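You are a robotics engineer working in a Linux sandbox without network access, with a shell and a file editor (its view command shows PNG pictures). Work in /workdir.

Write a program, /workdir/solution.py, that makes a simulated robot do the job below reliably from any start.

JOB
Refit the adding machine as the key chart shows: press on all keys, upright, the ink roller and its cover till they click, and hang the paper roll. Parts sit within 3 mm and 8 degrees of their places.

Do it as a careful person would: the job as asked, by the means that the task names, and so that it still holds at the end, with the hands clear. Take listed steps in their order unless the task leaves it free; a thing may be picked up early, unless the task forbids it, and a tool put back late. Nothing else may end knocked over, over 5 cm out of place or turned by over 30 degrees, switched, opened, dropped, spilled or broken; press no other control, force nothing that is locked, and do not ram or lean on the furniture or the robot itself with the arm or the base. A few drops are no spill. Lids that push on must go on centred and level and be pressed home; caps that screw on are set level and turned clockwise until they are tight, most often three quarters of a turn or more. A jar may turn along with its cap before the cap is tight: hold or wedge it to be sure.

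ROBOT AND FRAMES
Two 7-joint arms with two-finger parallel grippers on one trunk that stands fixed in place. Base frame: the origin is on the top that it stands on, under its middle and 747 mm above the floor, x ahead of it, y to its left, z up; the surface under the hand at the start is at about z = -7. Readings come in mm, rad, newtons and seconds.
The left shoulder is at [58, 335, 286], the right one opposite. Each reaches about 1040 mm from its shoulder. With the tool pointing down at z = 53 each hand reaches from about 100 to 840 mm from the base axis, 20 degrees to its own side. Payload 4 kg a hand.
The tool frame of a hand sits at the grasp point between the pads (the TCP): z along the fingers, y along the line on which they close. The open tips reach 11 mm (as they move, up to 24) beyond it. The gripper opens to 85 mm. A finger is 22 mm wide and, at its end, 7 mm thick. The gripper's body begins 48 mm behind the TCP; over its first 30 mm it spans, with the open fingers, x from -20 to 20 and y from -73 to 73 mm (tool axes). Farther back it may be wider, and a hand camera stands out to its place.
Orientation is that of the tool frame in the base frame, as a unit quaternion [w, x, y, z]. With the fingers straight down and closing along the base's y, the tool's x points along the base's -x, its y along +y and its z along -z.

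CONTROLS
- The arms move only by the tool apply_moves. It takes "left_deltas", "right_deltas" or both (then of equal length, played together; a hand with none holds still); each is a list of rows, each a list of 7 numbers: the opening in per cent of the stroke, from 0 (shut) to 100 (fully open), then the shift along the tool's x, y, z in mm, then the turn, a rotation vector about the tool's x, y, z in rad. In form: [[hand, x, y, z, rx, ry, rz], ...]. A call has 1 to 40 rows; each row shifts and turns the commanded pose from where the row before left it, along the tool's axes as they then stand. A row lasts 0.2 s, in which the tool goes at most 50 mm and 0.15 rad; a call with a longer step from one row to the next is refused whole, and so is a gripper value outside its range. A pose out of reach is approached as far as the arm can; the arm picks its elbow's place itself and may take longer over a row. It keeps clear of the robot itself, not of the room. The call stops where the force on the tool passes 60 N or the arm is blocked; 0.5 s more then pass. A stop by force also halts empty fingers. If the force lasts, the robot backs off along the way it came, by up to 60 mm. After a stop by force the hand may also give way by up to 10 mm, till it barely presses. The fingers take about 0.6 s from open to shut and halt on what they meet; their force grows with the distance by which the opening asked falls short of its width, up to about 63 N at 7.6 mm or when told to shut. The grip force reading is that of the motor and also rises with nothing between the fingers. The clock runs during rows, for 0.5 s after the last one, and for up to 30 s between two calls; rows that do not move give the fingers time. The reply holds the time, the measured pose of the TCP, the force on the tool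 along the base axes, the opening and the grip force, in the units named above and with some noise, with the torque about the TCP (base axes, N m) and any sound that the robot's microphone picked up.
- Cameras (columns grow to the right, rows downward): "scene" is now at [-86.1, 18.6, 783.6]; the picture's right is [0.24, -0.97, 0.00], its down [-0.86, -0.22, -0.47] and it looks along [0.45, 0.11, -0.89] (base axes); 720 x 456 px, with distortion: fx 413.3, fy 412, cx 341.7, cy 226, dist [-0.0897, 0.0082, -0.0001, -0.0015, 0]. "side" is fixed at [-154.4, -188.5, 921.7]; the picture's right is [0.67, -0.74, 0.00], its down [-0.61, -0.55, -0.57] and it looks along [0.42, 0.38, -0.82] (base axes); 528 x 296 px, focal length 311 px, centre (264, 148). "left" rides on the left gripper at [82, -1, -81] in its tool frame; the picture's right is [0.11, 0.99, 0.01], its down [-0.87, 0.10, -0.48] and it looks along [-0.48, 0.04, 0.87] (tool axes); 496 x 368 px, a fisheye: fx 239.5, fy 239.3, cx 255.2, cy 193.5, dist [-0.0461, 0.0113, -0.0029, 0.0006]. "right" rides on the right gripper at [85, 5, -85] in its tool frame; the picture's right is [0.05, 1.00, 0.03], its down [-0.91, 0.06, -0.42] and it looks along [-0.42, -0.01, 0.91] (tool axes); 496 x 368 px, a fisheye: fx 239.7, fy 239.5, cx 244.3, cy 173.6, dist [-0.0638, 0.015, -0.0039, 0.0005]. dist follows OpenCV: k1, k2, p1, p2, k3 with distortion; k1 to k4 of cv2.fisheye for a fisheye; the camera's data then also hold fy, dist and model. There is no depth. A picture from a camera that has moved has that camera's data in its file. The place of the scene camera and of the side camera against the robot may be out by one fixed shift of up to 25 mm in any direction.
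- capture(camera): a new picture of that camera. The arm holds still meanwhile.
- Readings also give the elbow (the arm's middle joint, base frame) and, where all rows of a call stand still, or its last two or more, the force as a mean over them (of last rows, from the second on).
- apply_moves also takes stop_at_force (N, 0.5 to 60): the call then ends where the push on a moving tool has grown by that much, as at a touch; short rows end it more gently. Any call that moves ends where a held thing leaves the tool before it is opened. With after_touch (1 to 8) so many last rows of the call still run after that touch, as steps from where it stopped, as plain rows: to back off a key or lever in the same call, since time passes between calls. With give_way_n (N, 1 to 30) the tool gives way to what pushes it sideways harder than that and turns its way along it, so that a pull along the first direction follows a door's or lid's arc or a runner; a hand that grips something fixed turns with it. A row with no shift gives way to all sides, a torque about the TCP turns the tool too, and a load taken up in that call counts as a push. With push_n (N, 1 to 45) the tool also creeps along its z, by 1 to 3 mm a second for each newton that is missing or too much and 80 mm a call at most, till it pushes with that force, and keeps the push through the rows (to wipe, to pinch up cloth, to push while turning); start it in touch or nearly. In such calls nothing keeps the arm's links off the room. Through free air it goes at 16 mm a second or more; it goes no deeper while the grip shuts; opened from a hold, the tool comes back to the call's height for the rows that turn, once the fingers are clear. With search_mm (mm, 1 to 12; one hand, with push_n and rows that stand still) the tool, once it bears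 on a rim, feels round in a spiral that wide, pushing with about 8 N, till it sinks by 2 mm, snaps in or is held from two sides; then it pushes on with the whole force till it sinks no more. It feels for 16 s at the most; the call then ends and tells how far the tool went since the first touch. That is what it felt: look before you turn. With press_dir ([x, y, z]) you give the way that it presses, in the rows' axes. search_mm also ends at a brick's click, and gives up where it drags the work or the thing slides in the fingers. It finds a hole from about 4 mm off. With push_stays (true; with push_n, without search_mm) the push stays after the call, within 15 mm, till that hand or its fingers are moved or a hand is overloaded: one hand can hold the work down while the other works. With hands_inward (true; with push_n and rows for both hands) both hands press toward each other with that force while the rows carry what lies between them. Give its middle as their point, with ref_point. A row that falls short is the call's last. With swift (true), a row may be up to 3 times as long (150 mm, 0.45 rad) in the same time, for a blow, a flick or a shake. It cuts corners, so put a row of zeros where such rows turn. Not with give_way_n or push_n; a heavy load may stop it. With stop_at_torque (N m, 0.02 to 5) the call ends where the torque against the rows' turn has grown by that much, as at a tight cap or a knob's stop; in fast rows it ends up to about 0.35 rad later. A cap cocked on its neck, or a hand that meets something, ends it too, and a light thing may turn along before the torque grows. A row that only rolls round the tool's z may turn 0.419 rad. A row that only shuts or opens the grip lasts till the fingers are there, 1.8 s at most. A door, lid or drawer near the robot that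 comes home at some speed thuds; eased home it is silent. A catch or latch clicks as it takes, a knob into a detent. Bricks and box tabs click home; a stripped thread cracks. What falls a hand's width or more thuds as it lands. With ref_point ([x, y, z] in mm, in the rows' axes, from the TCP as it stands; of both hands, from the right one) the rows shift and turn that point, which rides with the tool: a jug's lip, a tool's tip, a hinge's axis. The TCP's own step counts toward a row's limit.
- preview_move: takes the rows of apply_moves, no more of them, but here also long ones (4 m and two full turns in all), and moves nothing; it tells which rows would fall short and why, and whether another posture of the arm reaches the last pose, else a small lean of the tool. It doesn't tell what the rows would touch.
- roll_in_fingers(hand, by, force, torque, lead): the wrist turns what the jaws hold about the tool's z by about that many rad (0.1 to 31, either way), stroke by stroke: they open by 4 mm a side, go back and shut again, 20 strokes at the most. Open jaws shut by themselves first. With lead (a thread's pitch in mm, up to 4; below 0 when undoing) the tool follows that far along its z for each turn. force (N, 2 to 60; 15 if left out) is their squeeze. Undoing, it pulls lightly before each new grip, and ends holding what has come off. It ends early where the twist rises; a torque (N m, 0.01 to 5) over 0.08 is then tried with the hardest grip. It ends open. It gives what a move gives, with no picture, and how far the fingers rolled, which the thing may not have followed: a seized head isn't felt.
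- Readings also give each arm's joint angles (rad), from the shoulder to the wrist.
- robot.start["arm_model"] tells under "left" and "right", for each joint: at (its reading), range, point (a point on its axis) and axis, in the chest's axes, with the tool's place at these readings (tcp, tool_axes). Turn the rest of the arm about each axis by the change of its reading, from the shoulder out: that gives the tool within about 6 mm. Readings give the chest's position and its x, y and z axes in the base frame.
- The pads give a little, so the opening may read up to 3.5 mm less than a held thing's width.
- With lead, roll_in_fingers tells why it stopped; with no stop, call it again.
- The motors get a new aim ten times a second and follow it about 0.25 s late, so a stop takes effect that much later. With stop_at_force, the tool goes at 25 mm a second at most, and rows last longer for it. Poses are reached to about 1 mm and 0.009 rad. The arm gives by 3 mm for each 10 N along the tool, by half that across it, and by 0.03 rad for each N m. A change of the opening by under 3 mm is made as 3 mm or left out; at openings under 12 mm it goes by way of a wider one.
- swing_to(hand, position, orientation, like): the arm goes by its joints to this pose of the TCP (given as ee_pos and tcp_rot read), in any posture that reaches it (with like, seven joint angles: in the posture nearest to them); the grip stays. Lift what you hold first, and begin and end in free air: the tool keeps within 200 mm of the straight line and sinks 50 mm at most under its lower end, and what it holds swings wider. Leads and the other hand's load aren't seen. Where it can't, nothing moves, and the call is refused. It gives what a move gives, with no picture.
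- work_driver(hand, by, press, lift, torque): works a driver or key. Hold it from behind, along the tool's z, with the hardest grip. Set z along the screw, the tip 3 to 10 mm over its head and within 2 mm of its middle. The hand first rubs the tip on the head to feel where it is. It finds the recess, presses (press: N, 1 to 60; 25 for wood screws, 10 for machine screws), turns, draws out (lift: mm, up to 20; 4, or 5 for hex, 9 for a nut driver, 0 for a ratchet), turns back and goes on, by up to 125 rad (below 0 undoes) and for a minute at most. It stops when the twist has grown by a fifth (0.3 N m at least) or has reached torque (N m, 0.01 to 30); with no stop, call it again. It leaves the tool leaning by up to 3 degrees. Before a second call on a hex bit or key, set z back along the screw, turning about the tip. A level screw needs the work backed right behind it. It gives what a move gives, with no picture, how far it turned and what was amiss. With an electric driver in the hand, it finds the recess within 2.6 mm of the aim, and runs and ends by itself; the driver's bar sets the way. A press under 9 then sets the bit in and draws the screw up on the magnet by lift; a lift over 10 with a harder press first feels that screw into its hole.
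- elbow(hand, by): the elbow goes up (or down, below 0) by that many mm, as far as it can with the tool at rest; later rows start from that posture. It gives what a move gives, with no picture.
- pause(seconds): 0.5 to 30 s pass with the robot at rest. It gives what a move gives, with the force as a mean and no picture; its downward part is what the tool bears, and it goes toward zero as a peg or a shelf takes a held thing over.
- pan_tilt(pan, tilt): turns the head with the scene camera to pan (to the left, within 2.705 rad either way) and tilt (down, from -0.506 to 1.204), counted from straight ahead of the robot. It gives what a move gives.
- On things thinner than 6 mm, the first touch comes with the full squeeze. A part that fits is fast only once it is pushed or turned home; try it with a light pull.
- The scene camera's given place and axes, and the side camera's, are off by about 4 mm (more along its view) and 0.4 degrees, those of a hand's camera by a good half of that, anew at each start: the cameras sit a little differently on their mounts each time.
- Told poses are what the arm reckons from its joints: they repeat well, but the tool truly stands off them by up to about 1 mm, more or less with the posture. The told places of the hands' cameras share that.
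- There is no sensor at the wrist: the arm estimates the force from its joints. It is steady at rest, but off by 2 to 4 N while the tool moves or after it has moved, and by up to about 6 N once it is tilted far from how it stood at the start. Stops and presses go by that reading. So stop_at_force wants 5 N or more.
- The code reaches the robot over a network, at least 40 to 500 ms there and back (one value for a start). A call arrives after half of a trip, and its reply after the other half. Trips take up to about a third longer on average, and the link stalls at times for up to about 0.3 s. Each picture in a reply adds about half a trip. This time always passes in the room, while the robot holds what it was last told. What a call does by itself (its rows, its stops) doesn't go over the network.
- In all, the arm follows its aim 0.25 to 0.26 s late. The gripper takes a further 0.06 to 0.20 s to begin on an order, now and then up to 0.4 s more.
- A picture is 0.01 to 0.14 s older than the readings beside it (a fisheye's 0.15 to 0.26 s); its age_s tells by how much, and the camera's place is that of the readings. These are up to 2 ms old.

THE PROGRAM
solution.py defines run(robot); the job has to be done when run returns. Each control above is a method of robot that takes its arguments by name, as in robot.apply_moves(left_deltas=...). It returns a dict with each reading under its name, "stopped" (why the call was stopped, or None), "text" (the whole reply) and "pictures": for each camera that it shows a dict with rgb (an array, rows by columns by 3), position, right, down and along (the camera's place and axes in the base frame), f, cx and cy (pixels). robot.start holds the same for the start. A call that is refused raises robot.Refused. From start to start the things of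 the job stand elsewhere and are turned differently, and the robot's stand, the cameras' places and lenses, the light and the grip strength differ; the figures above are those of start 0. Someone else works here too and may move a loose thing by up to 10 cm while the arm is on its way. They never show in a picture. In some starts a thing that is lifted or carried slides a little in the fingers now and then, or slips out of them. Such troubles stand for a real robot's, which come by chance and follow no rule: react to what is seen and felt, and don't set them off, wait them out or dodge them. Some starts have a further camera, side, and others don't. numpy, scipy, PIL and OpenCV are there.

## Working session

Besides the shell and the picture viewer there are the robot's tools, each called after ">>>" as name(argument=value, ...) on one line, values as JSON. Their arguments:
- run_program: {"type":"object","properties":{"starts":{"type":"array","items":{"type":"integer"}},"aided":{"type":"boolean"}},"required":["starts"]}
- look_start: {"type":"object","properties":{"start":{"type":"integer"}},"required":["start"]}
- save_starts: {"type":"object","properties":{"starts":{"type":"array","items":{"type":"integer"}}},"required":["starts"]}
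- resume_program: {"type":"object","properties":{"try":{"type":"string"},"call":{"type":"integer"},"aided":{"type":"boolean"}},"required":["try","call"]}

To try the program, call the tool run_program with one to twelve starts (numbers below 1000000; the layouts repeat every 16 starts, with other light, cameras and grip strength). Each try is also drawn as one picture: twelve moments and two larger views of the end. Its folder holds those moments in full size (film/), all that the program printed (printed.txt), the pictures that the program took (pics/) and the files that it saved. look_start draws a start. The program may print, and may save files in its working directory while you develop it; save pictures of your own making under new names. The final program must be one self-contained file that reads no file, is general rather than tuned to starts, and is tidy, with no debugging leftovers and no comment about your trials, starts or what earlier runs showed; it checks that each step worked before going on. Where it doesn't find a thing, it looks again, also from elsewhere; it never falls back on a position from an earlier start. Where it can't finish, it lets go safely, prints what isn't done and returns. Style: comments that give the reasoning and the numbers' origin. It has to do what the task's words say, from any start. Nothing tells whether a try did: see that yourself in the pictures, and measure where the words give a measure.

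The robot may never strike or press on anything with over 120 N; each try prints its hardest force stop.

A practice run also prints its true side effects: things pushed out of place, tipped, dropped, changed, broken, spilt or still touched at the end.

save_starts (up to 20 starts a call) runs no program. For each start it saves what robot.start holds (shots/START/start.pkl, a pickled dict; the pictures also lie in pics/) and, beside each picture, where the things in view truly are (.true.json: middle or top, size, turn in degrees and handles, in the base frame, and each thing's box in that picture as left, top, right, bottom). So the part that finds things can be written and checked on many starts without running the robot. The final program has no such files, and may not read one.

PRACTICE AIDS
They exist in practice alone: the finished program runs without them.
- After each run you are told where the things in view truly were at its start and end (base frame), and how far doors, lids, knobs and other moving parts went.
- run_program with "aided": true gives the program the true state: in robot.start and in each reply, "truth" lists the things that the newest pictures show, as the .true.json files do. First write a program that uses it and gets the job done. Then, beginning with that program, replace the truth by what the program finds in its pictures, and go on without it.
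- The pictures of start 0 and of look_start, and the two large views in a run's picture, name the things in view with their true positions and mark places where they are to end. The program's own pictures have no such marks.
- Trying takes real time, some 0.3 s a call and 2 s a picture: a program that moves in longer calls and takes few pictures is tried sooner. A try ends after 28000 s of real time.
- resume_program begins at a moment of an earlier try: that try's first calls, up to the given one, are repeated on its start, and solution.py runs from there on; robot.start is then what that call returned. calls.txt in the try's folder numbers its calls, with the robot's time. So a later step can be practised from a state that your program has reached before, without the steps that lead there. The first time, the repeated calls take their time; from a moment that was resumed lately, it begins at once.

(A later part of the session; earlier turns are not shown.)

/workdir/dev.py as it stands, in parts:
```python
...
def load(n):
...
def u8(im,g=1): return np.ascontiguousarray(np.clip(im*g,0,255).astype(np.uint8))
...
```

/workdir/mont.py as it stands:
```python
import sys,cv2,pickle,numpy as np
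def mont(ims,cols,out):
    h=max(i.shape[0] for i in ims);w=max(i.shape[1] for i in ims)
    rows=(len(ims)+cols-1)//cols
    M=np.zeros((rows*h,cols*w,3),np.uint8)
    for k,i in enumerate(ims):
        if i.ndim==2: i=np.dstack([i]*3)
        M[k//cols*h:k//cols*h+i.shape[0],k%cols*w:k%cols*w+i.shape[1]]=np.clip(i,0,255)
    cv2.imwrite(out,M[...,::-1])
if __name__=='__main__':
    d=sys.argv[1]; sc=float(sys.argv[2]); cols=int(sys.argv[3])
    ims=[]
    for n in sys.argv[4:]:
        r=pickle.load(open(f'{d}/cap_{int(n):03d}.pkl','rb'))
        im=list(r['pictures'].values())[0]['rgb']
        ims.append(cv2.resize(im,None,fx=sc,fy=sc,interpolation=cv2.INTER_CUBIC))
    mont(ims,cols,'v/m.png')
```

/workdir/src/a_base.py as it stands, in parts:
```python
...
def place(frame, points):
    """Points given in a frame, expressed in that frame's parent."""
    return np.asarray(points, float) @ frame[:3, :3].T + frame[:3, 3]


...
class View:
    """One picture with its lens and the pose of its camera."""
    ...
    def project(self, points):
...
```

```bash
cd /workdir && cut -c1-210 runs/008_start0/log.txt | head -150
```

```text
15 c7 p3 overview 0.60 0.89 [298. 172.   0.]
36 c19 p9 calibrated right [298.85 164.48  -7.51] -140.42 266.75 [-1.11  0.84 -5.02] [0.15 0.03] 0.08 4 [(64, 92), (78, 92)]
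71 c36 p16 survey [('ink roller', 0.99, 223.0, -36.0), ('times', 0.98, 232.0, -219.0), ('2', 0.96, 149.0, -176.0), ('0', 0.95, 329.0, -87.0), ('5', 0.95, 161.0, -118.0), ('paper roll', 0.93, 419.0, -115.0), ('c
98 c49 p22 calibrated left [298.44 164.81  -6.95] -140.82 265.84 [ 0.78 -1.59 -4.49] [0.08 0.04] 0.06 4 [(74, 92), (67, 92)]
132 c66 p29 survey [('ink roller', 0.99, 223.0, -36.0), ('clear', 0.98, 181.0, 370.0), ('times', 0.98, 232.0, -219.0), ('plus', 0.97, 501.0, 497.0), ('8', 0.97, 166.0, 444.0), ('1', 0.97, 227.0, 379.0), ('divid
140 c72 p31 seen clear 0.97 [180.84 372.08  14.56] -63.11 tilt 0.00 [[1.002, 1.003], [1.14]]
140 c73 p31 grasp 7.82 18.98 27.98 False [  0.35 138.23  23.47  -0.06   0.45   0.12]
157 c83 p32   at grasp [ 0.1  -0.6   0.14]
159 c84 p32   gap 18.60 18.98 37.60 [ 0.   0.8 -0.9]
167 c89 p33    STOP stopped in row 10 (left hand): the force on the tool changed by as much as was asked; the commanded pose now lies on the row's line, as far along as the tool got
168 c90 p33 set down clear [ 0.05 -0.02 -0.9 ] [361.   289.     8.04] [-0.1 -0.9  0.7]
177 c96 p35 seen clear 0.97 [361.29 288.95  14.09] -63.12 tilt 0.00 [[1.033, 1.033], [1.146]]
177 c96 p35 grasp 0.73 18.98 27.98 True [ -0.14 304.06  26.37   0.     0.     0.6 ]
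191 c106 p36   at grasp [ 0.25 -0.04  0.07]
192 c107 p36   gap 18.60 18.98 36.70 [ 1.2  0.8 -1.4]
197 c110 p37   hold [-0.37  0.   -0.51] 0.10 0.94 0.95 18.60
197 c110 p37   track 242 280 [ 0.    0.19 -0.3 ] 0.03
199 c112 p38   hold [-0.46 -0.   -0.38] 0.56 0.94 0.96 18.60
199 c112 p38   track 192 217 [-0.29 -0.15  0.11] 0.00
204 c116 p38   aim [ 0.56 -0.38 -0.4 ] [0.5 1.4 1.1]
206 c117 p38    STOP stopped in row 9 (left hand): the force on the tool changed by as much as was asked; the commanded pose now lies on the row's line, as far along as the tool got
207 c118 p38   landed True [ 0.06  0.72 -1.7 ] [-0.2  1.6 -2.4] 1 18.60
214 c123 p38    STOP stopped in row 6 (left hand): the force on the tool changed by as much as was asked; the commanded pose now lies on the row's line, as far along as the tool got
214 c123 p38   press 15 [ 0.85 -0.42 -1.31] [ 1.1  1.  -0.2] 1 stopped in row 6 (left hand): the force on the tool changed 
221 c128 p40 seen times 0.98 [ 230.06 -215.12   21.76] 132.82 tilt 0.00 [[1.064, 1.083, 1.122], [1.068, 1.18, 1.214]]
221 c128 p40 grasp 0.69 18.98 27.98 True [ -1.27 570.94  33.84  -0.     0.     0.44]
231 c134 p41   at grasp [-0.05  0.17  0.04]
232 c135 p41   gap 18.60 18.98 37.00 [ 0.9  1.2 -1.1]
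238 c138 p42   hold [-1.37  0.    0.74] 1.18 0.95 0.96 18.60
238 c138 p42   track 284 293 [ 0.26 -0.79  0.33] 0.24
240 c140 p43   hold [-1.23 -0.    0.51] -0.18 0.96 0.97 18.60
240 c140 p43   track 264 275 [0.11 0.12 0.09] 0.02
241 c141 p43   aim [0.29 0.08 0.14] [0.1 0.1 0.2]
243 c142 p43    STOP stopped in row 8 (left hand): the force on the tool changed by as much as was asked; the commanded pose now lies on the row's line, as far along as the tool got
244 c143 p43   landed True [-0.11  0.28 -0.56] [-0.7  3.2  1.8] 0 18.60
252 c148 p43    STOP stopped in row 6 (left hand): the force on the tool changed by as much as was asked; the commanded pose now lies on the row's line, as far along as the tool got
252 c148 p43   press 15 [ 0.7  -0.01 -0.44] [0.6 1.1 0.3] 0 stopped in row 6 (left hand): the force on the tool changed 
254 c149 p43    STOP stopped in row 7 (left hand): the force on the tool changed by as much as was asked; the commanded pose now lies on the row's line, as far along as the tool got
254 c149 p43   press 28 [ 0.4  -0.51 -1.64] [0.1 1.1 1.6] 1 stopped in row 7 (left hand): the force on the tool changed 
261 c154 p45 seen plus 0.97 [500.56 497.27  22.24] 140.85 tilt 0.00 [[1.04, 1.061, 1.864], [1.043, 1.075, 1.936]]
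261 c154 p45 grasp 8.29 43.96 52.96 False [  0.38 466.67  29.37  -0.39  -0.22   2.08]
275 c162 p46   at grasp [0.23 0.24 0.29]
277 c163 p46   gap 44.10 43.96 37.30 [-0.8  0.8  0.1]
293 c169 p47    STOP stopped in row 11 (left hand): the force on the tool changed by as much as was asked; the commanded pose now lies on the row's line, as far along as the tool got
294 c170 p47 set down plus [-0.08  0.49 -0.86] [191.    79.     8.27] [ 1.1  1.3 -0.7]
308 c179 p49 seen 8 0.97 [165.6  445.29  14.16] -131.98 tilt 0.00 [[0.694, 0.736], [0.71, 0.774]]
308 c180 p49 grasp 7.70 18.98 27.98 False [  0.83 166.73  23.31  -0.     0.45   0.01]
322 c188 p50   at grasp [ 0.33 -0.15 -0.04]
324 c189 p50   gap 18.60 18.98 37.20 [ 0.3 -0.3  0.4]
333 c194 p51    STOP stopped in row 11 (left hand): the force on the tool changed by as much as was asked; the commanded pose now lies on the row's line, as far along as the tool got
335 c195 p51 set down 8 [ 0.19 -0.22 -0.97] [391.   249.     8.27] [1.2 0.4 0.8]
344 c201 p53 seen 8 0.98 [390.78 248.39  13.81] -132.49 tilt 0.00 [[0.734, 0.766, 0.774], [0.771, 0.836]]
344 c201 p53 grasp 0.79 18.98 27.98 True [ -0.24 340.68  26.31   0.     0.    -0.5 ]
357 c210 p54   at grasp [-0.13 -0.17  0.11]
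359 c211 p54   gap 18.60 18.98 37.30 [-0.1  0.2 -1. ]
362 c214 p55   hold [-0.06  0.   -2.9 ] -1.60 0.76 0.75 18.60
362 c214 p55 SETBACK the 8 slid in the fingers [317.7 181.  133.3] 18.60 clock: 362.5
left_ee_pos: [317.7, 181.0, 133.3]
left_tcp_rot: [0.0, 0.903, -0.429, 0.001]
left_contact_force: [-0.6, 0.1, -0.7]
left_mean force: [-0.95, -0.13, -1.01]
left_wrist_torque: [0.13, -0.01, -0.01]
left_finger_gap: 18.6
left_gripper_force: 37.1
left_joint angles: [0.286, 0.274, -0.281, 2.22
371 c219 p56    STOP stopped in row 10 (left hand): the force on the tool changed by as much as was asked; the commanded pose now lies on the row's line, as far along as the tool got
372 c220 p56 set down 8 [ 1.07  0.29 -1.18] [421.   209.     8.27] [-0.3 -0.4 -0.6]
379 c226 p58 seen 8 0.97 [421.55 208.63  13.14] -71.97 tilt 0.00 [[0.758, 0.789], [0.772, 0.819]]
379 c226 p58 grasp 0.65 18.98 27.98 True [ -0.32 381.34  25.64  -0.    -0.     0.64]
388 c232 p59   at grasp [-0.02  0.23  0.24]
389 c233 p59   gap 18.60 18.98 36.90 [0.4 0.1 0.8]
394 c236 p60   hold [ 0.31  0.   -2.82] -1.41 0.80 0.80 18.60
394 c236 p60 SETBACK the 8 slid in the fingers [317.4 179.9 132.9] 18.60 clock: 394.1
left_ee_pos: [317.4, 179.9, 132.9]
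left_tcp_rot: [-0.001, 0.904, -0.427, -0.001]
left_contact_force: [2.7, 1.6, -0.3]
left_mean force: [2.49, 1.49, -0.29]
left_wrist_torque: [-0.1, 0.34, -0.13]
left_finger_gap: 18.6
left_gripper_force: 36.8
left_joint angles: [0.305, 0.274, -0.265, 2.22
403 c241 p61    STOP stopped in row 10 (left hand): the force on the tool changed by as much as was asked; the commanded pose now lies on the row's line, as far along as the tool got
404 c242 p61 set down 8 [ 0.4  -0.59 -1.85] [451.   169.     8.27] [-0.2  1.1  0. ]
411 c248 p63 seen 8 0.98 [452.07 167.81  13.62] -49.85 tilt 0.00 [[0.758, 0.8], [0.781, 0.843]]
411 c248 p63 grasp 0.70 18.98 27.98 True [ -0.39 424.26  26.13  -0.    -0.     1.09]
425 c258 p64   at grasp [-0.45  0.28  0.73]
426 c259 p64   gap 18.60 18.98 37.50 [ 0.5  1.  -2.2]
432 c262 p65   hold [ 0.51 -0.   -3.15] -2.66 0.84 0.70 18.60
432 c262 p65 SETBACK the 8 slid in the fingers [317.5 180.1 132.5] 18.60 clock: 432.0
left_ee_pos: [317.5, 180.1, 132.5]
left_tcp_rot: [0.002, 0.905, -0.426, -0.001]
left_contact_force: [1.0, 2.8, -0.6]
left_mean force: [0.96, 2.8, -0.58]
left_wrist_torque: [-0.36, 0.1, 0.12]
left_finger_gap: 18.6
left_gripper_force: 36.8
left_joint angles: [0.305, 0.276, -0.258, 2.224, 
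439 c267 p66    STOP stopped in row 10 (left hand): the force on the tool changed by as much as was asked; the commanded pose now lies on the row's line, as far along as the tool got
440 c268 p66 set down 8 [ 0.22 -0.02 -1.36] [421.   269.     8.27] [ 1.3  1.9 -0.3]
448 c274 p68 seen 8 0.94 [421.01 268.63  13.02] -140.62 tilt 0.00 [[0.764, 0.785], [0.795, 0.837]]
448 c274 p68 grasp 0.69 18.98 27.98 True [ -0.17 366.17  25.52   0.    -0.    -0.72]
457 c280 p69   at grasp [-0.26  0.06  0.02]
458 c281 p69   gap 18.60 18.98 36.80 [1.4 2.1 0.4]
462 c284 p70   hold [-0.17  0.   -2.39] -0.76 0.68 0.83 18.60
462 c284 p70 SETBACK the 8 slid in the fingers [317.  180.3 132.4] 18.60 clock: 462.2
left_ee_pos: [317.0, 180.3, 132.4]
left_tcp_rot: [-0.003, 0.904, -0.427, -0.002]
left_contact_force: [0.9, -0.3, -0.8]
left_mean force: [0.86, -0.6, -1.0]
left_wrist_torque: [0.25, 0.13, 0.06]
left_finger_gap: 18.6
left_gripper_force: 37.6
left_joint angles: [0.305, 0.276, -0.269, 2.225
470 c289 p71    STOP stopped in row 10 (left hand): the force on the tool changed by as much as was asked; the commanded pose now lies on the row's line, as far along as the tool got
471 c290 p71 set down 8 [-0.2  -0.14 -1.97] [421.   219.     8.27] [0.6 0.4 0.3]
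480 c297 p73 seen 1 0.98 [227.26 379.26  13.36] -23.42 tilt 0.00 [[0.74], [0.77]]
480 c298 p73 grasp 7.77 18.98 27.98 False [  0.25 182.44  22.5    0.28   0.36  -0.66]
488 c302 p74 SETBACK the 1 has been moved [241.  373.4  31.7] 27.70 clock: 488.9
left_ee_pos: [241.0, 373.4, 31.7]
left_tcp_rot: [-0.045, 0.954, -0.199, -0.218]
left_contact_force: [2.7, 2.1, -1.1]
left_mean force: [2.75, 2.06, -0.97]
left_wrist_torque: [-0.16, 0.55, 0.15]
left_finger_gap: 27.7
left_gripper_force: 0.1
left_joint angles: [-0.056, 0.656, -0.112, 2.33,
501 c310 p77 seen minus 0.95 [354.36 478.49  21.64] -159.63 tilt 0.00 [[0.98, 1.014], [1.053]]
501 c310 p77 grasp 0.78 18.98 27.98 True [  0.47 329.74  34.14   0.     0.    -1.68]
514 c319 p78   at grasp [0.29 0.07 0.04]
515 c320 p78   gap 18.60 18.98 37.80 [1.5 0.9 0.9]
520 c323 p79   hold [-1.98  0.    0.68] 1.23 0.56 0.89 18.60
520 c323 p79 SETBACK the minus slid in the fingers [243.5 152.4 135.1] 18.60 clock: 520.3
left_ee_pos: [243.5, 152.4, 135.1]
left_tcp_rot: [0.004, 0.903, -0.429, 0.001]
left_contact_force: [0.1, 0.9, -0.1]
left_mean force: [-0.01, 0.71, -0.29]
left_wrist_torque: [0.1, 0.06, 0.16]
left_finger_gap: 18.6
left_gripper_force: 37.1
left_joint angles: [0.433, 0.192, -0.37, 2.342, 0
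528 c328 p80    STOP stopped in row 11 (left hand): the force on the tool changed by as much as was asked; the commanded pose now lies on the row's line, as far along as the tool got
529 c329 p80 set down minus [ 0.13 -0.34 -1.65] [241.    29.     8.27] [1.9 1.5 1.3]
536 c335 p82 seen minus 0.96 [240.88  28.72  13.68] -141.22 tilt 0.00 [[0.898, 0.93], [0.968]]
536 c335 p82 grasp 0.73 18.98 27.98 True [ -1.03 351.32  26.19   0.     0.     0.14]
547 c342 p83   at grasp [ 0.03 -0.    0.39]
548 c343 p83   gap 18.60 18.98 36.60 [-0.3  2.   2.1]
552 c346 p84   hold [-1.36 -0.    1.51] 1.54 0.84 0.90 18.60
552 c346 p84 SETBACK the minus slid in the fingers [244.7 151.2 133.9] 18.60 clock: 552.0
left_ee_pos: [244.7, 151.2, 133.9]
left_tcp_rot: [-0.003, 0.903, -0.429, 0.0]
```

```bash
cd /workdir && grep -E "^[0-9]+ c" runs/008_start0/log.txt | grep -vE "STOP|at grasp|  gap|track|aim" | sed -n '58,400p' | cut -c1-125 | grep -E "landed|press|SETB|END|roller|cover|roll" | sed 's/stopped in row.*//; s/clock:.*//'
```

```text
552 c346 p84 SETBACK the minus slid in the fingers [244.7 151.2 133.9] 18.60 
593 c374 p90 SETBACK the divide slid in the fingers [281.1 148.9  79.5] 18.60 
664 c416 p99 SETBACK the 2 slid in the fingers [289.3 218.  133.2] 18.60 
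710 c449 p105   landed True [-0.04  0.25 -0.62] [0.5 0.4 0.8] 0 18.60
717 c454 p105   press 15 [ 0.5  -0.62 -1.66] [ 1.5 -0.4  0.8] 1 
752 c481 p110   landed True [ 0.15 -0.17 -0.31] [ 1.3  1.8 -1.5] 0 18.60
759 c486 p110   press 15 [-0.15 -0.4  -1.64] [0.1 0.7 1.9] 1 
895 c571 p127   landed True [ 0.03  0.69 -0.51] [2.4 4.6 0.8] 0 18.60
902 c576 p127   press 15 [ 0.25 -0.87 -0.79] [1.6 0.8 0.4] 1 
938 c603 p132   landed True [-0.09 -0.57 -1.8 ] [ 0.6  1.5 -3. ] 1 18.60
945 c608 p132   press 15 [ 0.25 -0.19 -1.31] [1.3 1.  0.3] 1 
976 c628 p137   landed True [ 0.13 -0.34  0.89] [ 0.4  1.4 -1.2] 0 18.60
984 c634 p137   press 15 [ 0.57 -0.43 -0.19] [1.2 1.1 0.5] 0 
986 c635 p137   press 28 [ 0.57  0.37 -1.29] [1.4 2.4 1.2] 1 
1022 c658 p142   landed True [-0.94  0.25  0.41] [-0.4  3.5 -2.7] 0 18.60
1030 c663 p142   press 15 [-0.06 -0.19 -1.55] [ 0.1 -1.1  1.9] 1 
1059 c685 p147   landed True [ 0.14 -0.66  2.71] [-0.2  0.   1.3] 0 19.40
1067 c690 p147   press 15 [ 0.11 -0.11 -1.29] [0.5 0.  0.5] 1 
1098 c713 p152   landed True [-0.62  0.4   2.22] [1.2 1.5 0.9] 0 18.60
1105 c718 p152   press 15 [-0.55 -0.55 -0.91] [ 1.1  1.  -0.2] 1 
1138 c741 p157   landed True [-0.39  0.42  2.01] [-0.1  3.1  1.3] 0 18.60
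1145 c746 p157   press 15 [ 0.71 -1.08 -0.96] [ 0.7  1.1 -1.1] 1 
1166 c761 p161 SETBACK the 9 slid in the fingers [298.5 164.5 132.7] 18.60 
1202 c786 p166 SETBACK the 9 slid in the fingers [297.6 165.6 131.5] 19.40 
1232 c808 p171 SETBACK the 9 slid in the fingers [298.6 163.2 132.5] 18.60 
1263 c830 p176 SETBACK the 9 slid in the fingers [298.  164.3 131.8] 18.60 
1341 c881 p186   landed True [0.03 0.2  2.34] [-0.6  0.6  0.4] 0 18.60
1348 c886 p186   press 15 [ 0.52 -0.58  0.17] [-1.1  0.9  0.7] 0 
1350 c887 p186   press 28 [ 0.52 -0.78 -1.23] [0.9 0.4 1.6] 1 
1390 c911 p191   landed True [-0.13 -0.36  2.15] [ 0.2 -0.6  2.1] 0 18.60
1398 c916 p191   press 15 [ 0.41 -0.41 -0.65] [-0.3 -2.5  3.8] 0 
1401 c917 p191   press 28 [ 0.41 -0.11 -1.55] [ 0.  -1.3  2.4] 1 
1436 c941 p196   landed True [0.31 0.18 2.35] [ 0.4 -1.3  3.6] 0 18.60
1443 c946 p196   press 15 [ 0.43  0.4  -1.35] [ 0.4 -1.4  3.3] 1 
1478 c969 p201   landed True [0.   0.04 2.36] [3.  0.3 2.8] 0 18.60
1486 c974 p201   press 15 [ 0.43  1.19 -0.54] [ 0.7 -1.7  3.5] 0 
1489 c975 p201   press 28 [ 0.63  0.49 -1.84] [-0.7 -7.2 27.4] 1 None
1516 c992 p206 SETBACK the 0 slid in the fingers [279.5 246.   81.4] 18.60 
1563 c1022 p212   landed True [0.05 0.23 2.25] [0.5 0.2 2.5] 0 18.60
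1571 c1027 p212   press 15 [-0.18  0.56 -0.48] [ 0.5 -1.8  3.4] 0 
1573 c1028 p212   press 28 [-0.18 -0.14 -1.88] [-3.2 -9.7 27.4] 1 None
1616 c1053 p217   landed True [ 0.07 -0.15 -1.24] [ 0.6 -0.1 -0.4] 0 18.60
1623 c1058 p217   press 15 [ 0.69 -0.51 -1.18] [ 2.1 -0.5 -0.8] 1 
1636 c1064 p219 seen ink roller 1.00 [223.96 -36.08  15.81] 78.74 tilt 0.00 [[1.142], [1.037]]
1652 c1075 p221 SETBACK the ink roller slid in the fingers [360.2  91.8 131.9] 17.90 
1661 c1081 p222 set down ink roller [-0.8   0.24  0.33] [161.   129.     8.81] [ 0.3 -1.1  1.9]
1668 c1087 p224 seen ink roller 1.00 [160.28 129.66  15.21] 39.94 tilt 0.00 [[0.844], [0.827]]
1687 c1100 p226 SETBACK the ink roller slid in the fingers [360.1  90.9 131.7] 17.90 
1696 c1106 p227 set down ink roller [ 0.26  0.32 -1.07] [211.    69.     8.81] [ 1.4 -1.   2.1]
1712 c1113 p229 seen ink roller 1.00 [212.04  70.27  15.77] 39.71 tilt 0.00 [[0.845], [0.859]]
1734 c1126 p232 SETBACK the ink roller slid in the fingers [360.5  92.4  97.1] 17.90 
1743 c1132 p233 set down ink roller [ 0.76  0.31 -0.16] [431.   209.     8.85] [1.  0.7 0.5]
1750 c1138 p235 seen ink roller 1.00 [432.07 208.76  15.67] 40.90 tilt 0.00 [[0.931], [0.877]]
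1780 c1157 p238   landed True [ 0.3   0.19 -0.27] [ 0.8  1.5 -3.2] 1 17.90
1787 c1162 p238   press 15 [ 0.54 -0.13  0.63] [ 0.2 -0.4  1.2] 1 
1801 c1169 p240 seen cover 1.00 [ 336.04 -246.64   35.23] 15.89 tilt 0.00 [[0.767], [0.612]]
1821 c1183 p242 SETBACK the cover slid in the fingers [360.1  92.7 132.7] 48.60 
1831 c1189 p243 set down cover [-0.12  0.07 -1.24] [ 71.   129.    21.37] [ 0.3 -0.4  1.3]
1839 c1195 p245 seen cover 1.00 [ 71.25 128.11  27.61] 62.92 tilt 0.00 [[0.814], [0.728]]
1854 c1205 p247 SETBACK the cover slid in the fingers [360.3  92.3 130.6] 49.00 
1865 c1211 p248 set down cover [0.65 0.39 1.84] [ 381.   -341.     21.37] [ 0.5 -1.5  2. ]
1873 c1217 p250 seen cover 1.00 [ 382.63 -341.81   27.42] 151.69 tilt 0.00 [[0.716], [0.638]]
1891 c1227 p252 SETBACK the cover slid in the fingers [359.8  92.2 134.9] 48.60 
1892 c1228 p252 END real 1614 cpu 120 q3 1.50 elbow y 501.90 missing ['cover', 'paper roll']
```

```bash
cd /workdir && cat dev.py t17.py; cat src/e_fit.py
```

```text
import glob,pickle,copy,time,sys,os
for _f in sorted(glob.glob('/workdir/src/*.py')): exec(compile(open(_f).read(),_f,'exec'))
from mont import mont
np.set_printoptions(precision=2,suppress=True,linewidth=200)
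DATA={int(f.split('start')[1].split('/')[0]):f for f in glob.glob('/workdir/runs/00[678]_start*/data.pkl')}
def load(n):
    D=pickle.load(open(DATA[n],'rb')); D['views']=[]
    for d in D['data']:
        if 'pic' not in d: continue
        v=View(d['pic']); v.tag=d['tag']; v.side=d['side']; v.truth={t['name']:t for t in d['truth']}
        if d['side']!='scene': v.tool=v.camera@inverse(D['mount'][d['side']]); v.gap=d['gap']
        D['views'].append(v)
    D['s']=D['truth']['adding machine']['size'][1]/267
    return D
def sel(D,tag=None,side=None): return [v for v in D['views'] if (tag is None or v.tag==tag) and (side is None or v.side==side)]
def u8(im,g=1): return np.ascontiguousarray(np.clip(im*g,0,255).astype(np.uint8))
def calibrated(n):
    cal=pickle.load(open('/workdir/cal.pkl','rb')); D=load(n); D['machine']={}
    D['views']=[v for v in D['views'] if v.side=='scene' or (n,v.side) in cal]
    for v in D['views']:
        if v.side!='scene': v.camera=v.tool@cal[n,v.side][0]
    for side in ('left','right'):
        if (n,side) in cal: _,fr,sc=cal[n,side]; D['machine'][side]=Machine(shifted(fr,Z*(sc-D['s'])*200),D['s'])
    for side,k in D['machine'].items():
        t=k.tints(sel(D,'machine',side))
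        for v in sel(D,None,side): v.tints=t
    D['z']=D['machine']['right'].frame[2,3]
    return D
from dev import *
from scipy.optimize import minimize
S=pickle.load(open('sight.pkl','rb')); ims=[]
def show(p,part,f,z=150):
    L=p.layers(part,f,0); m=p.picture.copy(); m[p.used]=L@np.linalg.lstsq(L,p.colours,rcond=None)[0]
    return [cv2.resize(u8(i,1.3),(z,z),interpolation=cv2.INTER_CUBIC) for i in(p.picture,m)]
if __name__=='__main__':
  for name in ('ink roller','cover','paper roll'):
    R=[]
    for n in (0,1,3,5,9,10,13):
        D=calibrated(n); s=D['s']; part=catalogue(s)[name]; f=S[n][name]
        vs=sorted(sel(D,None,'right'),key=lambda v:norm(v.eye-f[:3,3])); use=[]
        for v in vs:
            if Patch(v,part.corners(f),5).share>.85 and all(norm(v.eye-o.eye)>60 for o in use): use.append(v)
        use=use[:4]
        for m in (10,6): f,c=fit_part(part,[Patch(v,part.corners(f),m) for v in use],f,[8,8,8,.3*(name!='paper roll'),.3,.3],(3,1.5,0))
        x=np.r_[part.size[:2],part.axle]/s if name=='paper roll' else np.r_[part.size/s,part.radius]
        for it in range(2):
            ps=[Patch(v,part.corners(f),4) for v in use]
            class W:
                pass
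            def setx(x):
                if name=='paper roll': part.size=s*np.array([x[0],x[1],x[1]]); part.axle=s*x[2:4]
                else: part.size=s*x[:3]; part.radius=abs(x[3])
            Wm=np.array([[1,1,1],[6,0,-6],[4,-8,4]]).T/3.
            def res(y):
                setx(y[:4]); g=f@pose(y[4:7],turn(y[7:10]/30)); o=[]
                for p in ps:
                    L=p.layers(part,g,0); o.append(((p.colours-L@np.linalg.solve(L.T@L+.01*np.eye(L.shape[1]),L.T@p.colours))/p.colours.mean(0)*100@Wm).ravel())
                return np.concatenate(o+[y[4:]*.1])
            r=least_squares(res,np.r_[x,np.zeros(6)],loss='soft_l1',f_scale=4,max_nfev=15,jac='2-point',diff_step=None); x=r.x[:4]; setx(x); f=f@pose(r.x[4:7],turn(r.x[7:10]/30))
        print(name,n,len(use),x,'z',f[2,3]-D['z'],'tilt',f[2,:2]); R.append(x)
        if n in(1,3,9,13): ims+=show(ps[0],part,f)+show(ps[1],part,f)
    print(np.median(R,0))
  mont(ims,8,'v/m.png')


# ----------------------------------------------------------------------------
# Loose parts are measured by painting their faces over the pictures
# ----------------------------------------------------------------------------
CIRCLE = np.array([(math.cos(k * 15 * DEG), math.sin(k * 15 * DEG)) for k in range(24)])


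class Patch:
    """The pixels round a part, laid out in mm on the plane that faces the camera there."""

    def __init__(self, view, corners, margin, blockers=()):
        self.eye, self.middle = view.eye, corners.mean(0)
        self.range = norm(self.middle - self.eye)
        self.axes = turn(swing_between(Z, unit(self.eye - self.middle)))
        radius = norm(self.flat(corners)).max() + margin
        self.pixel = self.range / view.focal[0]
        self.step = max(self.pixel, radius / 50)
        side = 2 * int(radius / self.step) + 1
        grid = plane_grid(pose(self.middle, self.axes), side, side, self.step)
        self.picture = view.sample(grid)
        self.spots = self.flat(grid.reshape(-1, 3))
        near = (self.outside(corners) < margin).reshape(side, side)
        self.used = near & visible(view, grid, blockers)
        self.share = self.used.sum() / near.sum()
        self.spots, self.sights = self.flat(grid[self.used]), grid[self.used] - self.eye
        # The background may change smoothly on the way round the part.
        angles = np.arctan2(self.spots[:, 1], self.spots[:, 0])[:, None] * [1, 2, 3]
        self.waves = np.column_stack([np.cos(angles), np.sin(angles)])
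        self.soften(0)

    def soften(self, blur):
        picture = cv2.GaussianBlur(self.picture, (0, 0), blur / self.step) if blur else self.picture
        self.colours = picture[self.used]
        self.blur = math.hypot(blur, 0.9 * self.pixel)     # the lenses blur by about 0.9 px

    def flat(self, points):
        local = (points - self.eye) @ self.axes
        return local[..., :2] * (-self.range / local[..., 2:])

    def outside(self, corners, radius=0.0):
        """How far each pixel lies outside the hull of some corners, or of balls round them."""
        flat = self.flat(corners)
        if radius:
            flat = (flat[:, None] + radius * CIRCLE[::2]).reshape(-1, 2)
        hull = flat[cv2.convexHull(flat.astype(np.float32), returnPoints=False)[:, 0]]
        normals = unit(np.roll(hull, -1, 0) - hull)[:, ::-1] * [1, -1]
        return (normals @ self.spots.T - np.sum(hull * normals, 1)[:, None]).max(0)

    def cover(self, distances):
        """The blurred share of each pixel that lies inside an outline."""
        return 0.5 - 0.5 * np.tanh(0.85 * distances / self.blur)

    def on_plane(self, frame):
        """Where each pixel's line of sight meets a frame's x-y plane, in that frame."""
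        eye, sights = place(inverse(frame), self.eye), self.sights @ frame[:3, :3]
        return eye[:2] - sights[:, :2] * eye[2] / np.minimum(sights[:, 2:], -1e-3)

    def layers(self, part, frame, swell):
        """The shares of background, contact shadow, silhouette and single faces in each pixel."""
        outside, faces = part.paint(self, frame, swell)
        around = 1 - self.cover(outside)
        shadow = around * np.exp(-np.maximum(outside, 0) / 2.5)
        return np.column_stack([around, shadow, around[:, None] * self.waves, 1 - around, *faces])


def fit_part(part, patches, start, spreads, blurs=(1.5, 0.7, 0)):
    """Moves a part from a start pose till its painted faces explain the patches best.

    Each layer's colour is solved for anew, so light and colour cast do not matter. spreads tells how far the
    pose may shift and turn in its own axes. Returns the pose and what is left unexplained, as a log spread.
    """
    spreads = np.array([*spreads, 0.2])     # the last lets the outline swell, as bright things do in a picture
    values = np.zeros(7)
    free = np.flatnonzero(spreads)

    def posed(at):
        change = at * spreads
        return start @ pose(change[:3], turn(change[3:6])), change[6]

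    for blur in blurs:
        weights = [np.ones((len(patch.spots), 1)) for patch in patches]
        for patch in patches:
            patch.soften(blur)
        for _ in range(6):
            curvature, pull, unexplained = np.eye(len(free)), -values[free], 0.0
            for index, patch in enumerate(patches):
                layers, weight = patch.layers(part, *posed(values)), weights[index]
                explain = np.linalg.solve((layers * weight).T @ layers + 0.01 * np.eye(layers.shape[1]),
                                          (layers * weight).T)
                paints = explain @ patch.colours
                rest = patch.colours - layers @ paints
                # Whitening lets the colour ratios, which shade does not touch, count for more than brightness.
                noise = np.linalg.cholesky((rest * weight).T @ rest / weight.sum() + 0.5 * np.eye(3))
                whiten = np.linalg.inv(noise).T
                rest = rest @ whiten
                slopes = []
                for step in 1e-3 * np.eye(7)[free]:
                    slope = (patch.layers(part, *posed(values + step)) - layers) @ paints @ whiten / 1e-3
                    slopes.append(((slope - layers @ (explain @ slope)) * np.sqrt(weight)).ravel())
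                slopes = np.array(slopes)
                alike = 30 * (patch.blur / patch.step) ** 2     # so many neighbouring pixels share one error
                curvature += slopes @ slopes.T / alike
                pull += slopes @ (rest * np.sqrt(weight)).ravel() / alike
                weights[index] = 1 / (1 + np.sum(rest ** 2, 1, keepdims=True) / 8)
                unexplained += np.log(np.diag(noise)).mean() / len(patches)
            values[free] += np.linalg.solve(curvature, pull)
    return posed(values)[0], unexplained


class Block:
    """A key, the ink roller or the cover. Its frame lies in the middle of its top face."""

    def __init__(self, name, size, radius, glyph=None):
        self.name, self.size, self.radius, self.glyph = name, np.asarray(size, float), radius, glyph
        # One face's shade gives way to the next half way round the rounded edge between them.
        core, bevel = self.size / 2 - radius, radius * math.sqrt(0.5)
        quarters = [(a, b, math.cos(t), math.sin(t)) for a in (-1, 1) for b in (-1, 1) for t in (0, 0.785, 1.57)]
        self.top = np.array([core * [a, b, 1] + bevel * np.array([a * c, b * s, 1]) for a, b, c, s in quarters])
        self.flank = np.array([core * [1, a, b] + bevel * np.array([1, a * c, b * s]) for a, b, c, s in quarters])

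    def box(self, frame):
        return Box(frame @ pose(-Z * self.size[2] / 2), self.size, self.radius)

    def corners(self, frame):
        return self.box(frame).corners()

    def paint(self, patch, frame, swell):
        """How far each pixel lies outside the silhouette, and the shares of the faces in it."""
        middle = self.box(frame).frame
        outside = patch.outside(Box(middle, self.size - 2 * self.radius).corners(), self.radius) - swell
        facing = np.copysign(1, place(inverse(frame), patch.eye))
        top, flank = (patch.cover(patch.outside(place(middle, face)) - swell) for face in (self.top, self.flank * facing))
        spots = patch.on_plane(frame)
        faces = [top, top[:, None] * np.clip(spots / self.size[:2], -1, 1), flank * (1 - top)]
        return outside, faces + ([self.glyph.ink(spots, patch.blur)] if self.glyph else [])


class Roll:
    """The paper roll. Its frame lies in its middle, with x along the axle."""
    name, glyph = "paper roll", None

    def __init__(self, scale):
        self.size = scale * np.array([57.1, 48.2, 48.2])
        self.axle = scale * np.array([84.8, 6.4])

    def box(self, frame):
        return Box(frame, self.size)

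    @staticmethod
    def rings(frame, places, diameter):
        ring = CIRCLE @ np.array([Y, Z]) * diameter / 2
        return place(frame, np.vstack([ring + X * x for x in places]))

    def corners(self, frame):
        return np.vstack([self.rings(frame, (-size[0] / 2, size[0] / 2), size[1]) for size in (self.size, self.axle)])

    def paint(self, patch, frame, swell):
        def outside(places, diameter):
            return patch.outside(self.rings(frame, places, diameter)) - swell

        half, eye = self.size[0] / 2, place(inverse(frame), patch.eye)
        paper, faces = outside((-half, half), self.size[1]), []
        barrel = patch.cover(paper)
        for end in (-1, 1):
            axle = patch.cover(outside((end * half, end * self.axle[0] / 2), self.axle[1]))
            if end * eye[0] > half:
                disc = patch.cover(outside([end * half], self.size[1]))
                faces += [axle, axle * patch.cover(paper), disc * (1 - axle)]
                barrel = barrel * (1 - disc)
            else:
                faces += [axle * (1 - patch.cover(paper)), 0 * axle, 0 * axle]
        # The barrel darkens toward its sides.
        across = unit(np.cross(frame[:3, 0], patch.eye - frame[:3, 3]))
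        aside = np.clip(patch.sights @ across / (self.size[1] / 2), -1, 1)
        return paper, faces + [barrel[:, None] * aside[:, None] ** [1, 2, 5, 6]]
```

```bash
cd /workdir && cat >> dev.py <<'EOF'
def runviews(run):
    D=pickle.load(open(glob.glob('/workdir/runs/%s*/views.pkl'%run)[0] if not os.path.exists('/workdir/runs/%s/views.pkl'%run) else '/workdir/runs/%s/views.pkl'%run,'rb')); V={}
    for d in D['views']:
        v=View.__new__(View); v.__dict__.update(d); V[d['n']]=v
    class L(dict):
        def __getitem__(s,k):
            v=copy.copy(dict.__getitem__(s,k)); v.rgb=v.rgb.astype(np.float32); return v
    return L(V),D
def log(*a): print(*a)
EOF
cat > t30.py <<'EOF'
from dev import *
V,D=runviews('008_start0')
ims=[]
for n in (54,55,60,78,79,90,221,232,241,242,161,206):
    v=V[n]; c=v.project(place(v.tool,[0,0,24])).astype(int)
    im=u8(v.rgb,1.2)[max(0,c[1]-100):c[1]+100,c[0]-100:c[0]+100]
    im=cv2.resize(im,(330,330),interpolation=cv2.INTER_CUBIC); cv2.putText(im,str(n),(5,20),0,.6,(0,0,255),2); ims.append(im)
mont(ims,4,'v/m.png')
EOF
python t30.py; cat src/f_parts.py | sed -n 60,240p
```

```text
        return map_coordinates(self.blurred[blur], [120 - y, 120 + x], order=1)


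def catalogue(scale):
    """All parts by name. Their sizes at scale 1 are triangulated, like the machine's."""
    parts = []
    for name in STROKES:
        size = 19.0 + PITCH * (np.array(CELLS_SPANNED.get(name, (1, 1))) - 1)
        parts.append(Block(name, scale * np.array([*size, 15.0]), 1.5, Glyph(name, scale)))
    parts += [Block("ink roller", scale * np.array([28.5, 16.3, 16.0]), 2.3),
              Block("cover", scale * np.array([84.0, 48.0, 28.7]), 1.0), Roll(scale)]
    return {part.name: part for part in parts}


def hues(rgb):
    """Warmth (red over blue) and redness (red over green) as logs. Shade leaves both unchanged."""
    logs = np.log(np.maximum(rgb, 0) + 4)
    return logs[..., :1] - logs[..., :0:-1]


def standardised(rows):
    return unit(rows - rows.mean(-1, keepdims=True))


def read_legend(view, frame, keys, reach, angles=np.arange(36) * 10 * DEG):
    """Matches the keys' legends within a reach of a frame's origin, in its x-y plane.

    Returns (correlation, key, pose) for each key and angle, the best first.
    """
    pixel = norm(frame[:3, 3] - view.eye) / view.focal[0] / norm(frame[:3, 0])
    step = 0.6 * keys[0].glyph.scale
    slack = round(reach / step)
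    spots = plane_grid(np.eye(4), 29, 29, step)[..., :2]
    disc = norm(spots) < 13.8 * step      # stays on the cap however that is turned
    picture = view.sample(plane_grid(frame, 29 + 2 * slack, 29 + 2 * slack, step)).mean(-1)
    windows = sliding_window_view(picture, disc.shape)[..., disc].reshape(-1, disc.sum())
    # Wood grain can look like a legend too, but only faintly so.
    contrast = windows.std(1) / (windows.mean(1) + 1)
    windows = standardised(windows) * np.minimum(1, contrast / 0.05)[:, None]
    shifts = plane_grid(np.eye(4), 2 * slack + 1, 2 * slack + 1, step).reshape(-1, 3)
    turned = np.array([spots[disc] @ turn(Z * angle)[:2, :2] for angle in angles])
    matches = []
    for key in keys:
        scores = key.glyph.sign * standardised(key.glyph.ink(turned, pixel)) @ windows.T
        matches += [(row.max(), key, frame @ pose(shifts[row.argmax()], turn(Z * angle)))
                    for row, angle in zip(scores, angles)]
    return sorted(matches, key=lambda match: -match[0])


def paint_of(part):
    return PAINT_OF.get(part.name, "white")


class Sighting:
    """A place where a part seems to lie."""

    def __init__(self, score, part, frame):
        self.score, self.part, self.frame = score, part, frame

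    @property
    def spot(self):
        return self.frame[:3, 3]


def footprints(mask, known, size, step):
    """Finds rectangles of a size in a mask. Returns (fit from 0 to 1, row, column, angle) for each."""
    side = 2 * int((norm(size) / 2 + 12) / step) + 1
    spots = plane_grid(np.eye(4), side, side, step)[..., :2]
    angles = np.arange(0, 180 if size[0] != size[1] else 90, 15) * DEG
    scores = []
    for angle in angles:
        outside = (np.abs(spots @ turn(Z * angle)[:2, :2]) - size / 2).max(-1)
        # The ring keeps 5 mm off, as a part's flanks show too.
        inner, ring = (np.float32(zone / zone.sum()) for zone in (outside < -1, (outside > 5) & (outside < 11)))
        scores.append(cv2.filter2D(np.float32(mask), -1, inner) ** 2
                      - cv2.filter2D(np.float32(mask + 0.5 * ~known), -1, ring))
    best = cv2.GaussianBlur(np.max(scores, 0), (0, 0), 0.7)
    peaks = np.argwhere((best == cv2.dilate(best, np.ones((13, 13), np.uint8))) & (best > 0.45))
    return [(best[r, c], r, c, angles[np.argmax([score[r, c] for score in scores])]) for r, c in peaks]


def kind(part):
    """Parts of one kind differ in nothing but their legends."""
    return PAINT_OF.get(part.name, "white"), *part.size


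def paints(view, grid):
    """For each paint, and for bare wood, which points of a grid show it."""
    white, wood = view.tints
    tones = hues(cv2.GaussianBlur(view.sample(grid), (0, 0), 0.8)) - white
    bearing, distance = np.arctan2(tones[..., 1], tones[..., 0]), norm(tones)
    shown = {paint: (np.abs(wrap(bearing - direction * DEG)) <= play * DEG) & (least <= distance) & (distance < most)
             for paint, (direction, play, least, most) in PAINTS.items()}
    shown["wood"] = (tones[..., 0] > wood) & (tones[..., 1] < 0.6 * tones[..., 0] + 0.07) & ~shown["orange"]
    shown["white"] &= ~shown["wood"]
    return shown


def spot_parts(view, parts, middle, radius, blockers=()):
    """Looks for parts by their paint, size and legend round a point of the surface that they lie on."""
    found = []
    for (paint, *size), group in itertools.groupby(sorted(parts, key=kind), kind):
        group, step = list(group), min(size[:2]) / 12
        side = 2 * int((radius + max(size)) / step)
        grid = plane_grid(pose(middle + Z * 0.7 * size[2]), side, side, step)
        known = visible(view, grid, blockers)
        mask = np.uint8(known & paints(view, grid)[paint])
        if group[0].glyph:
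            mask = cv2.morphologyEx(mask, cv2.MORPH_CLOSE, np.ones((5, 5), np.uint8))     # fills the legend
        for fit, row, column, angle in footprints(mask, known, np.array(size[:2]), step):
            spot = grid[row, column] + Z * size[2] * (-0.2 if isinstance(group[0], Roll) else 0.3)
            if norm((spot - middle)[:2]) > radius:
                continue
            if group[0].glyph is None:
                found.append(Sighting(fit, group[0], pose(spot, turn(Z * angle))))
                continue
            angles = np.arange(36) * 10 * DEG
            if size[0] != size[1]:
                angles = angles[np.abs(np.sin(angles - angle)) < 0.5]
            score, key, frame = read_legend(view, pose(spot), group, 7, angles)[0]
            if score > 0.62:
                found.append(Sighting(0.7 * score + 0.3 * fit, key, frame))
    return distinct(found)


def distinct(sightings):
    """The best sighting of each place, the best of all first."""
    kept = []
    for sighting in sorted(sightings, key=lambda s: -s.score):
        if all(np.any(np.abs(place(inverse(other.frame), sighting.spot))[:2] > other.part.size[:2] / 2 + 4)
               for other in kept):
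            kept.append(sighting)
    return kept


def likeness(part, frame, view, blockers=()):
    """How well a view bears out that a part lies at a pose, from 0 to 1."""
    grid = place(frame, plane_grid(np.eye(4), 12, 12, 0.07) * part.size)
    seen = visible(view, grid, blockers)
    share = np.sum(paints(view, grid)[kind(part)[0]] & seen) / max(seen.sum(), 40)
    return min(read_legend(view, frame, [part], 0.6, [0])[0][0], 5 * share) if part.glyph else share


def measure(sighting, parts, views, blockers=()):
    """Which part a sighting really is and how it lies, from close views. The first looks straight down on it."""
    part, frame = sighting.part, sighting.frame
    alike = [other for other in parts if kind(other) == kind(part)]
    lean = 0.02 if isinstance(part, Roll) else 0.3
    spreads = [5, 5, 8, lean, lean, 0.2]

    def best_fit(guesses, margin, blurs):
        corners = np.vstack([key.corners(guess) for key, guess in guesses])
        patches = [Patch(view, corners, margin, blockers) for view in views]
        patches = [patch for patch in patches if patch.share > 0.55]
        if len(patches) < 2:
            raise Setback(f"the {part.name} was not seen from two sides")
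        fits = [(key, *fit_part(key, patches, guess, spreads, blurs)) for key, guess in guesses]
        measure.debug.append(sorted(round(float(f[2]), 3) for f in fits)[:3])  #DEV
        return min(fits, key=lambda fit: fit[2])[:2]

    def readings(matches):
        taken = []
        for score, key, guess in matches:
            new = all(key is not other or gap_between(guess, known)[1] > 25 * DEG for other, known in taken)
            if score > matches[0][0] - 0.1 and new and len(taken) < 6:
                taken.append((key, guess))
        return taken

    measure.debug = []  #DEV
    size = part.size.min()
    guesses = readings(read_legend(views[0], frame, alike, 5)) if part.glyph else [(part, frame)]
    part, frame = best_fit(guesses, 0.4 * size, (0.15 * size, 0.07 * size, 0))
    # A part either lies flat or leans on a board's edge, 8 mm high.
    tilt = swing_between(frame[:3, 2], Z)
    if norm(tilt) < 0.8 * 8 / norm(part.size[:2]):
        frame, spreads = nudged(frame, [0, 0, 0, *tilt]), [5, 5, 8, 0, 0, 0.2]
    if part.glyph:
        # With the outline known, the legend reads without distortion.
        part, frame = best_fit(readings(read_legend(views[0], frame, alike, 1.2, np.arange(4) * 90 * DEG)), 3, (0,))
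    part, frame = best_fit([(part, frame)], 3.5, (0, 0))
    return Sighting(min(likeness(part, frame, view, blockers) for view in views), part, frame)
```

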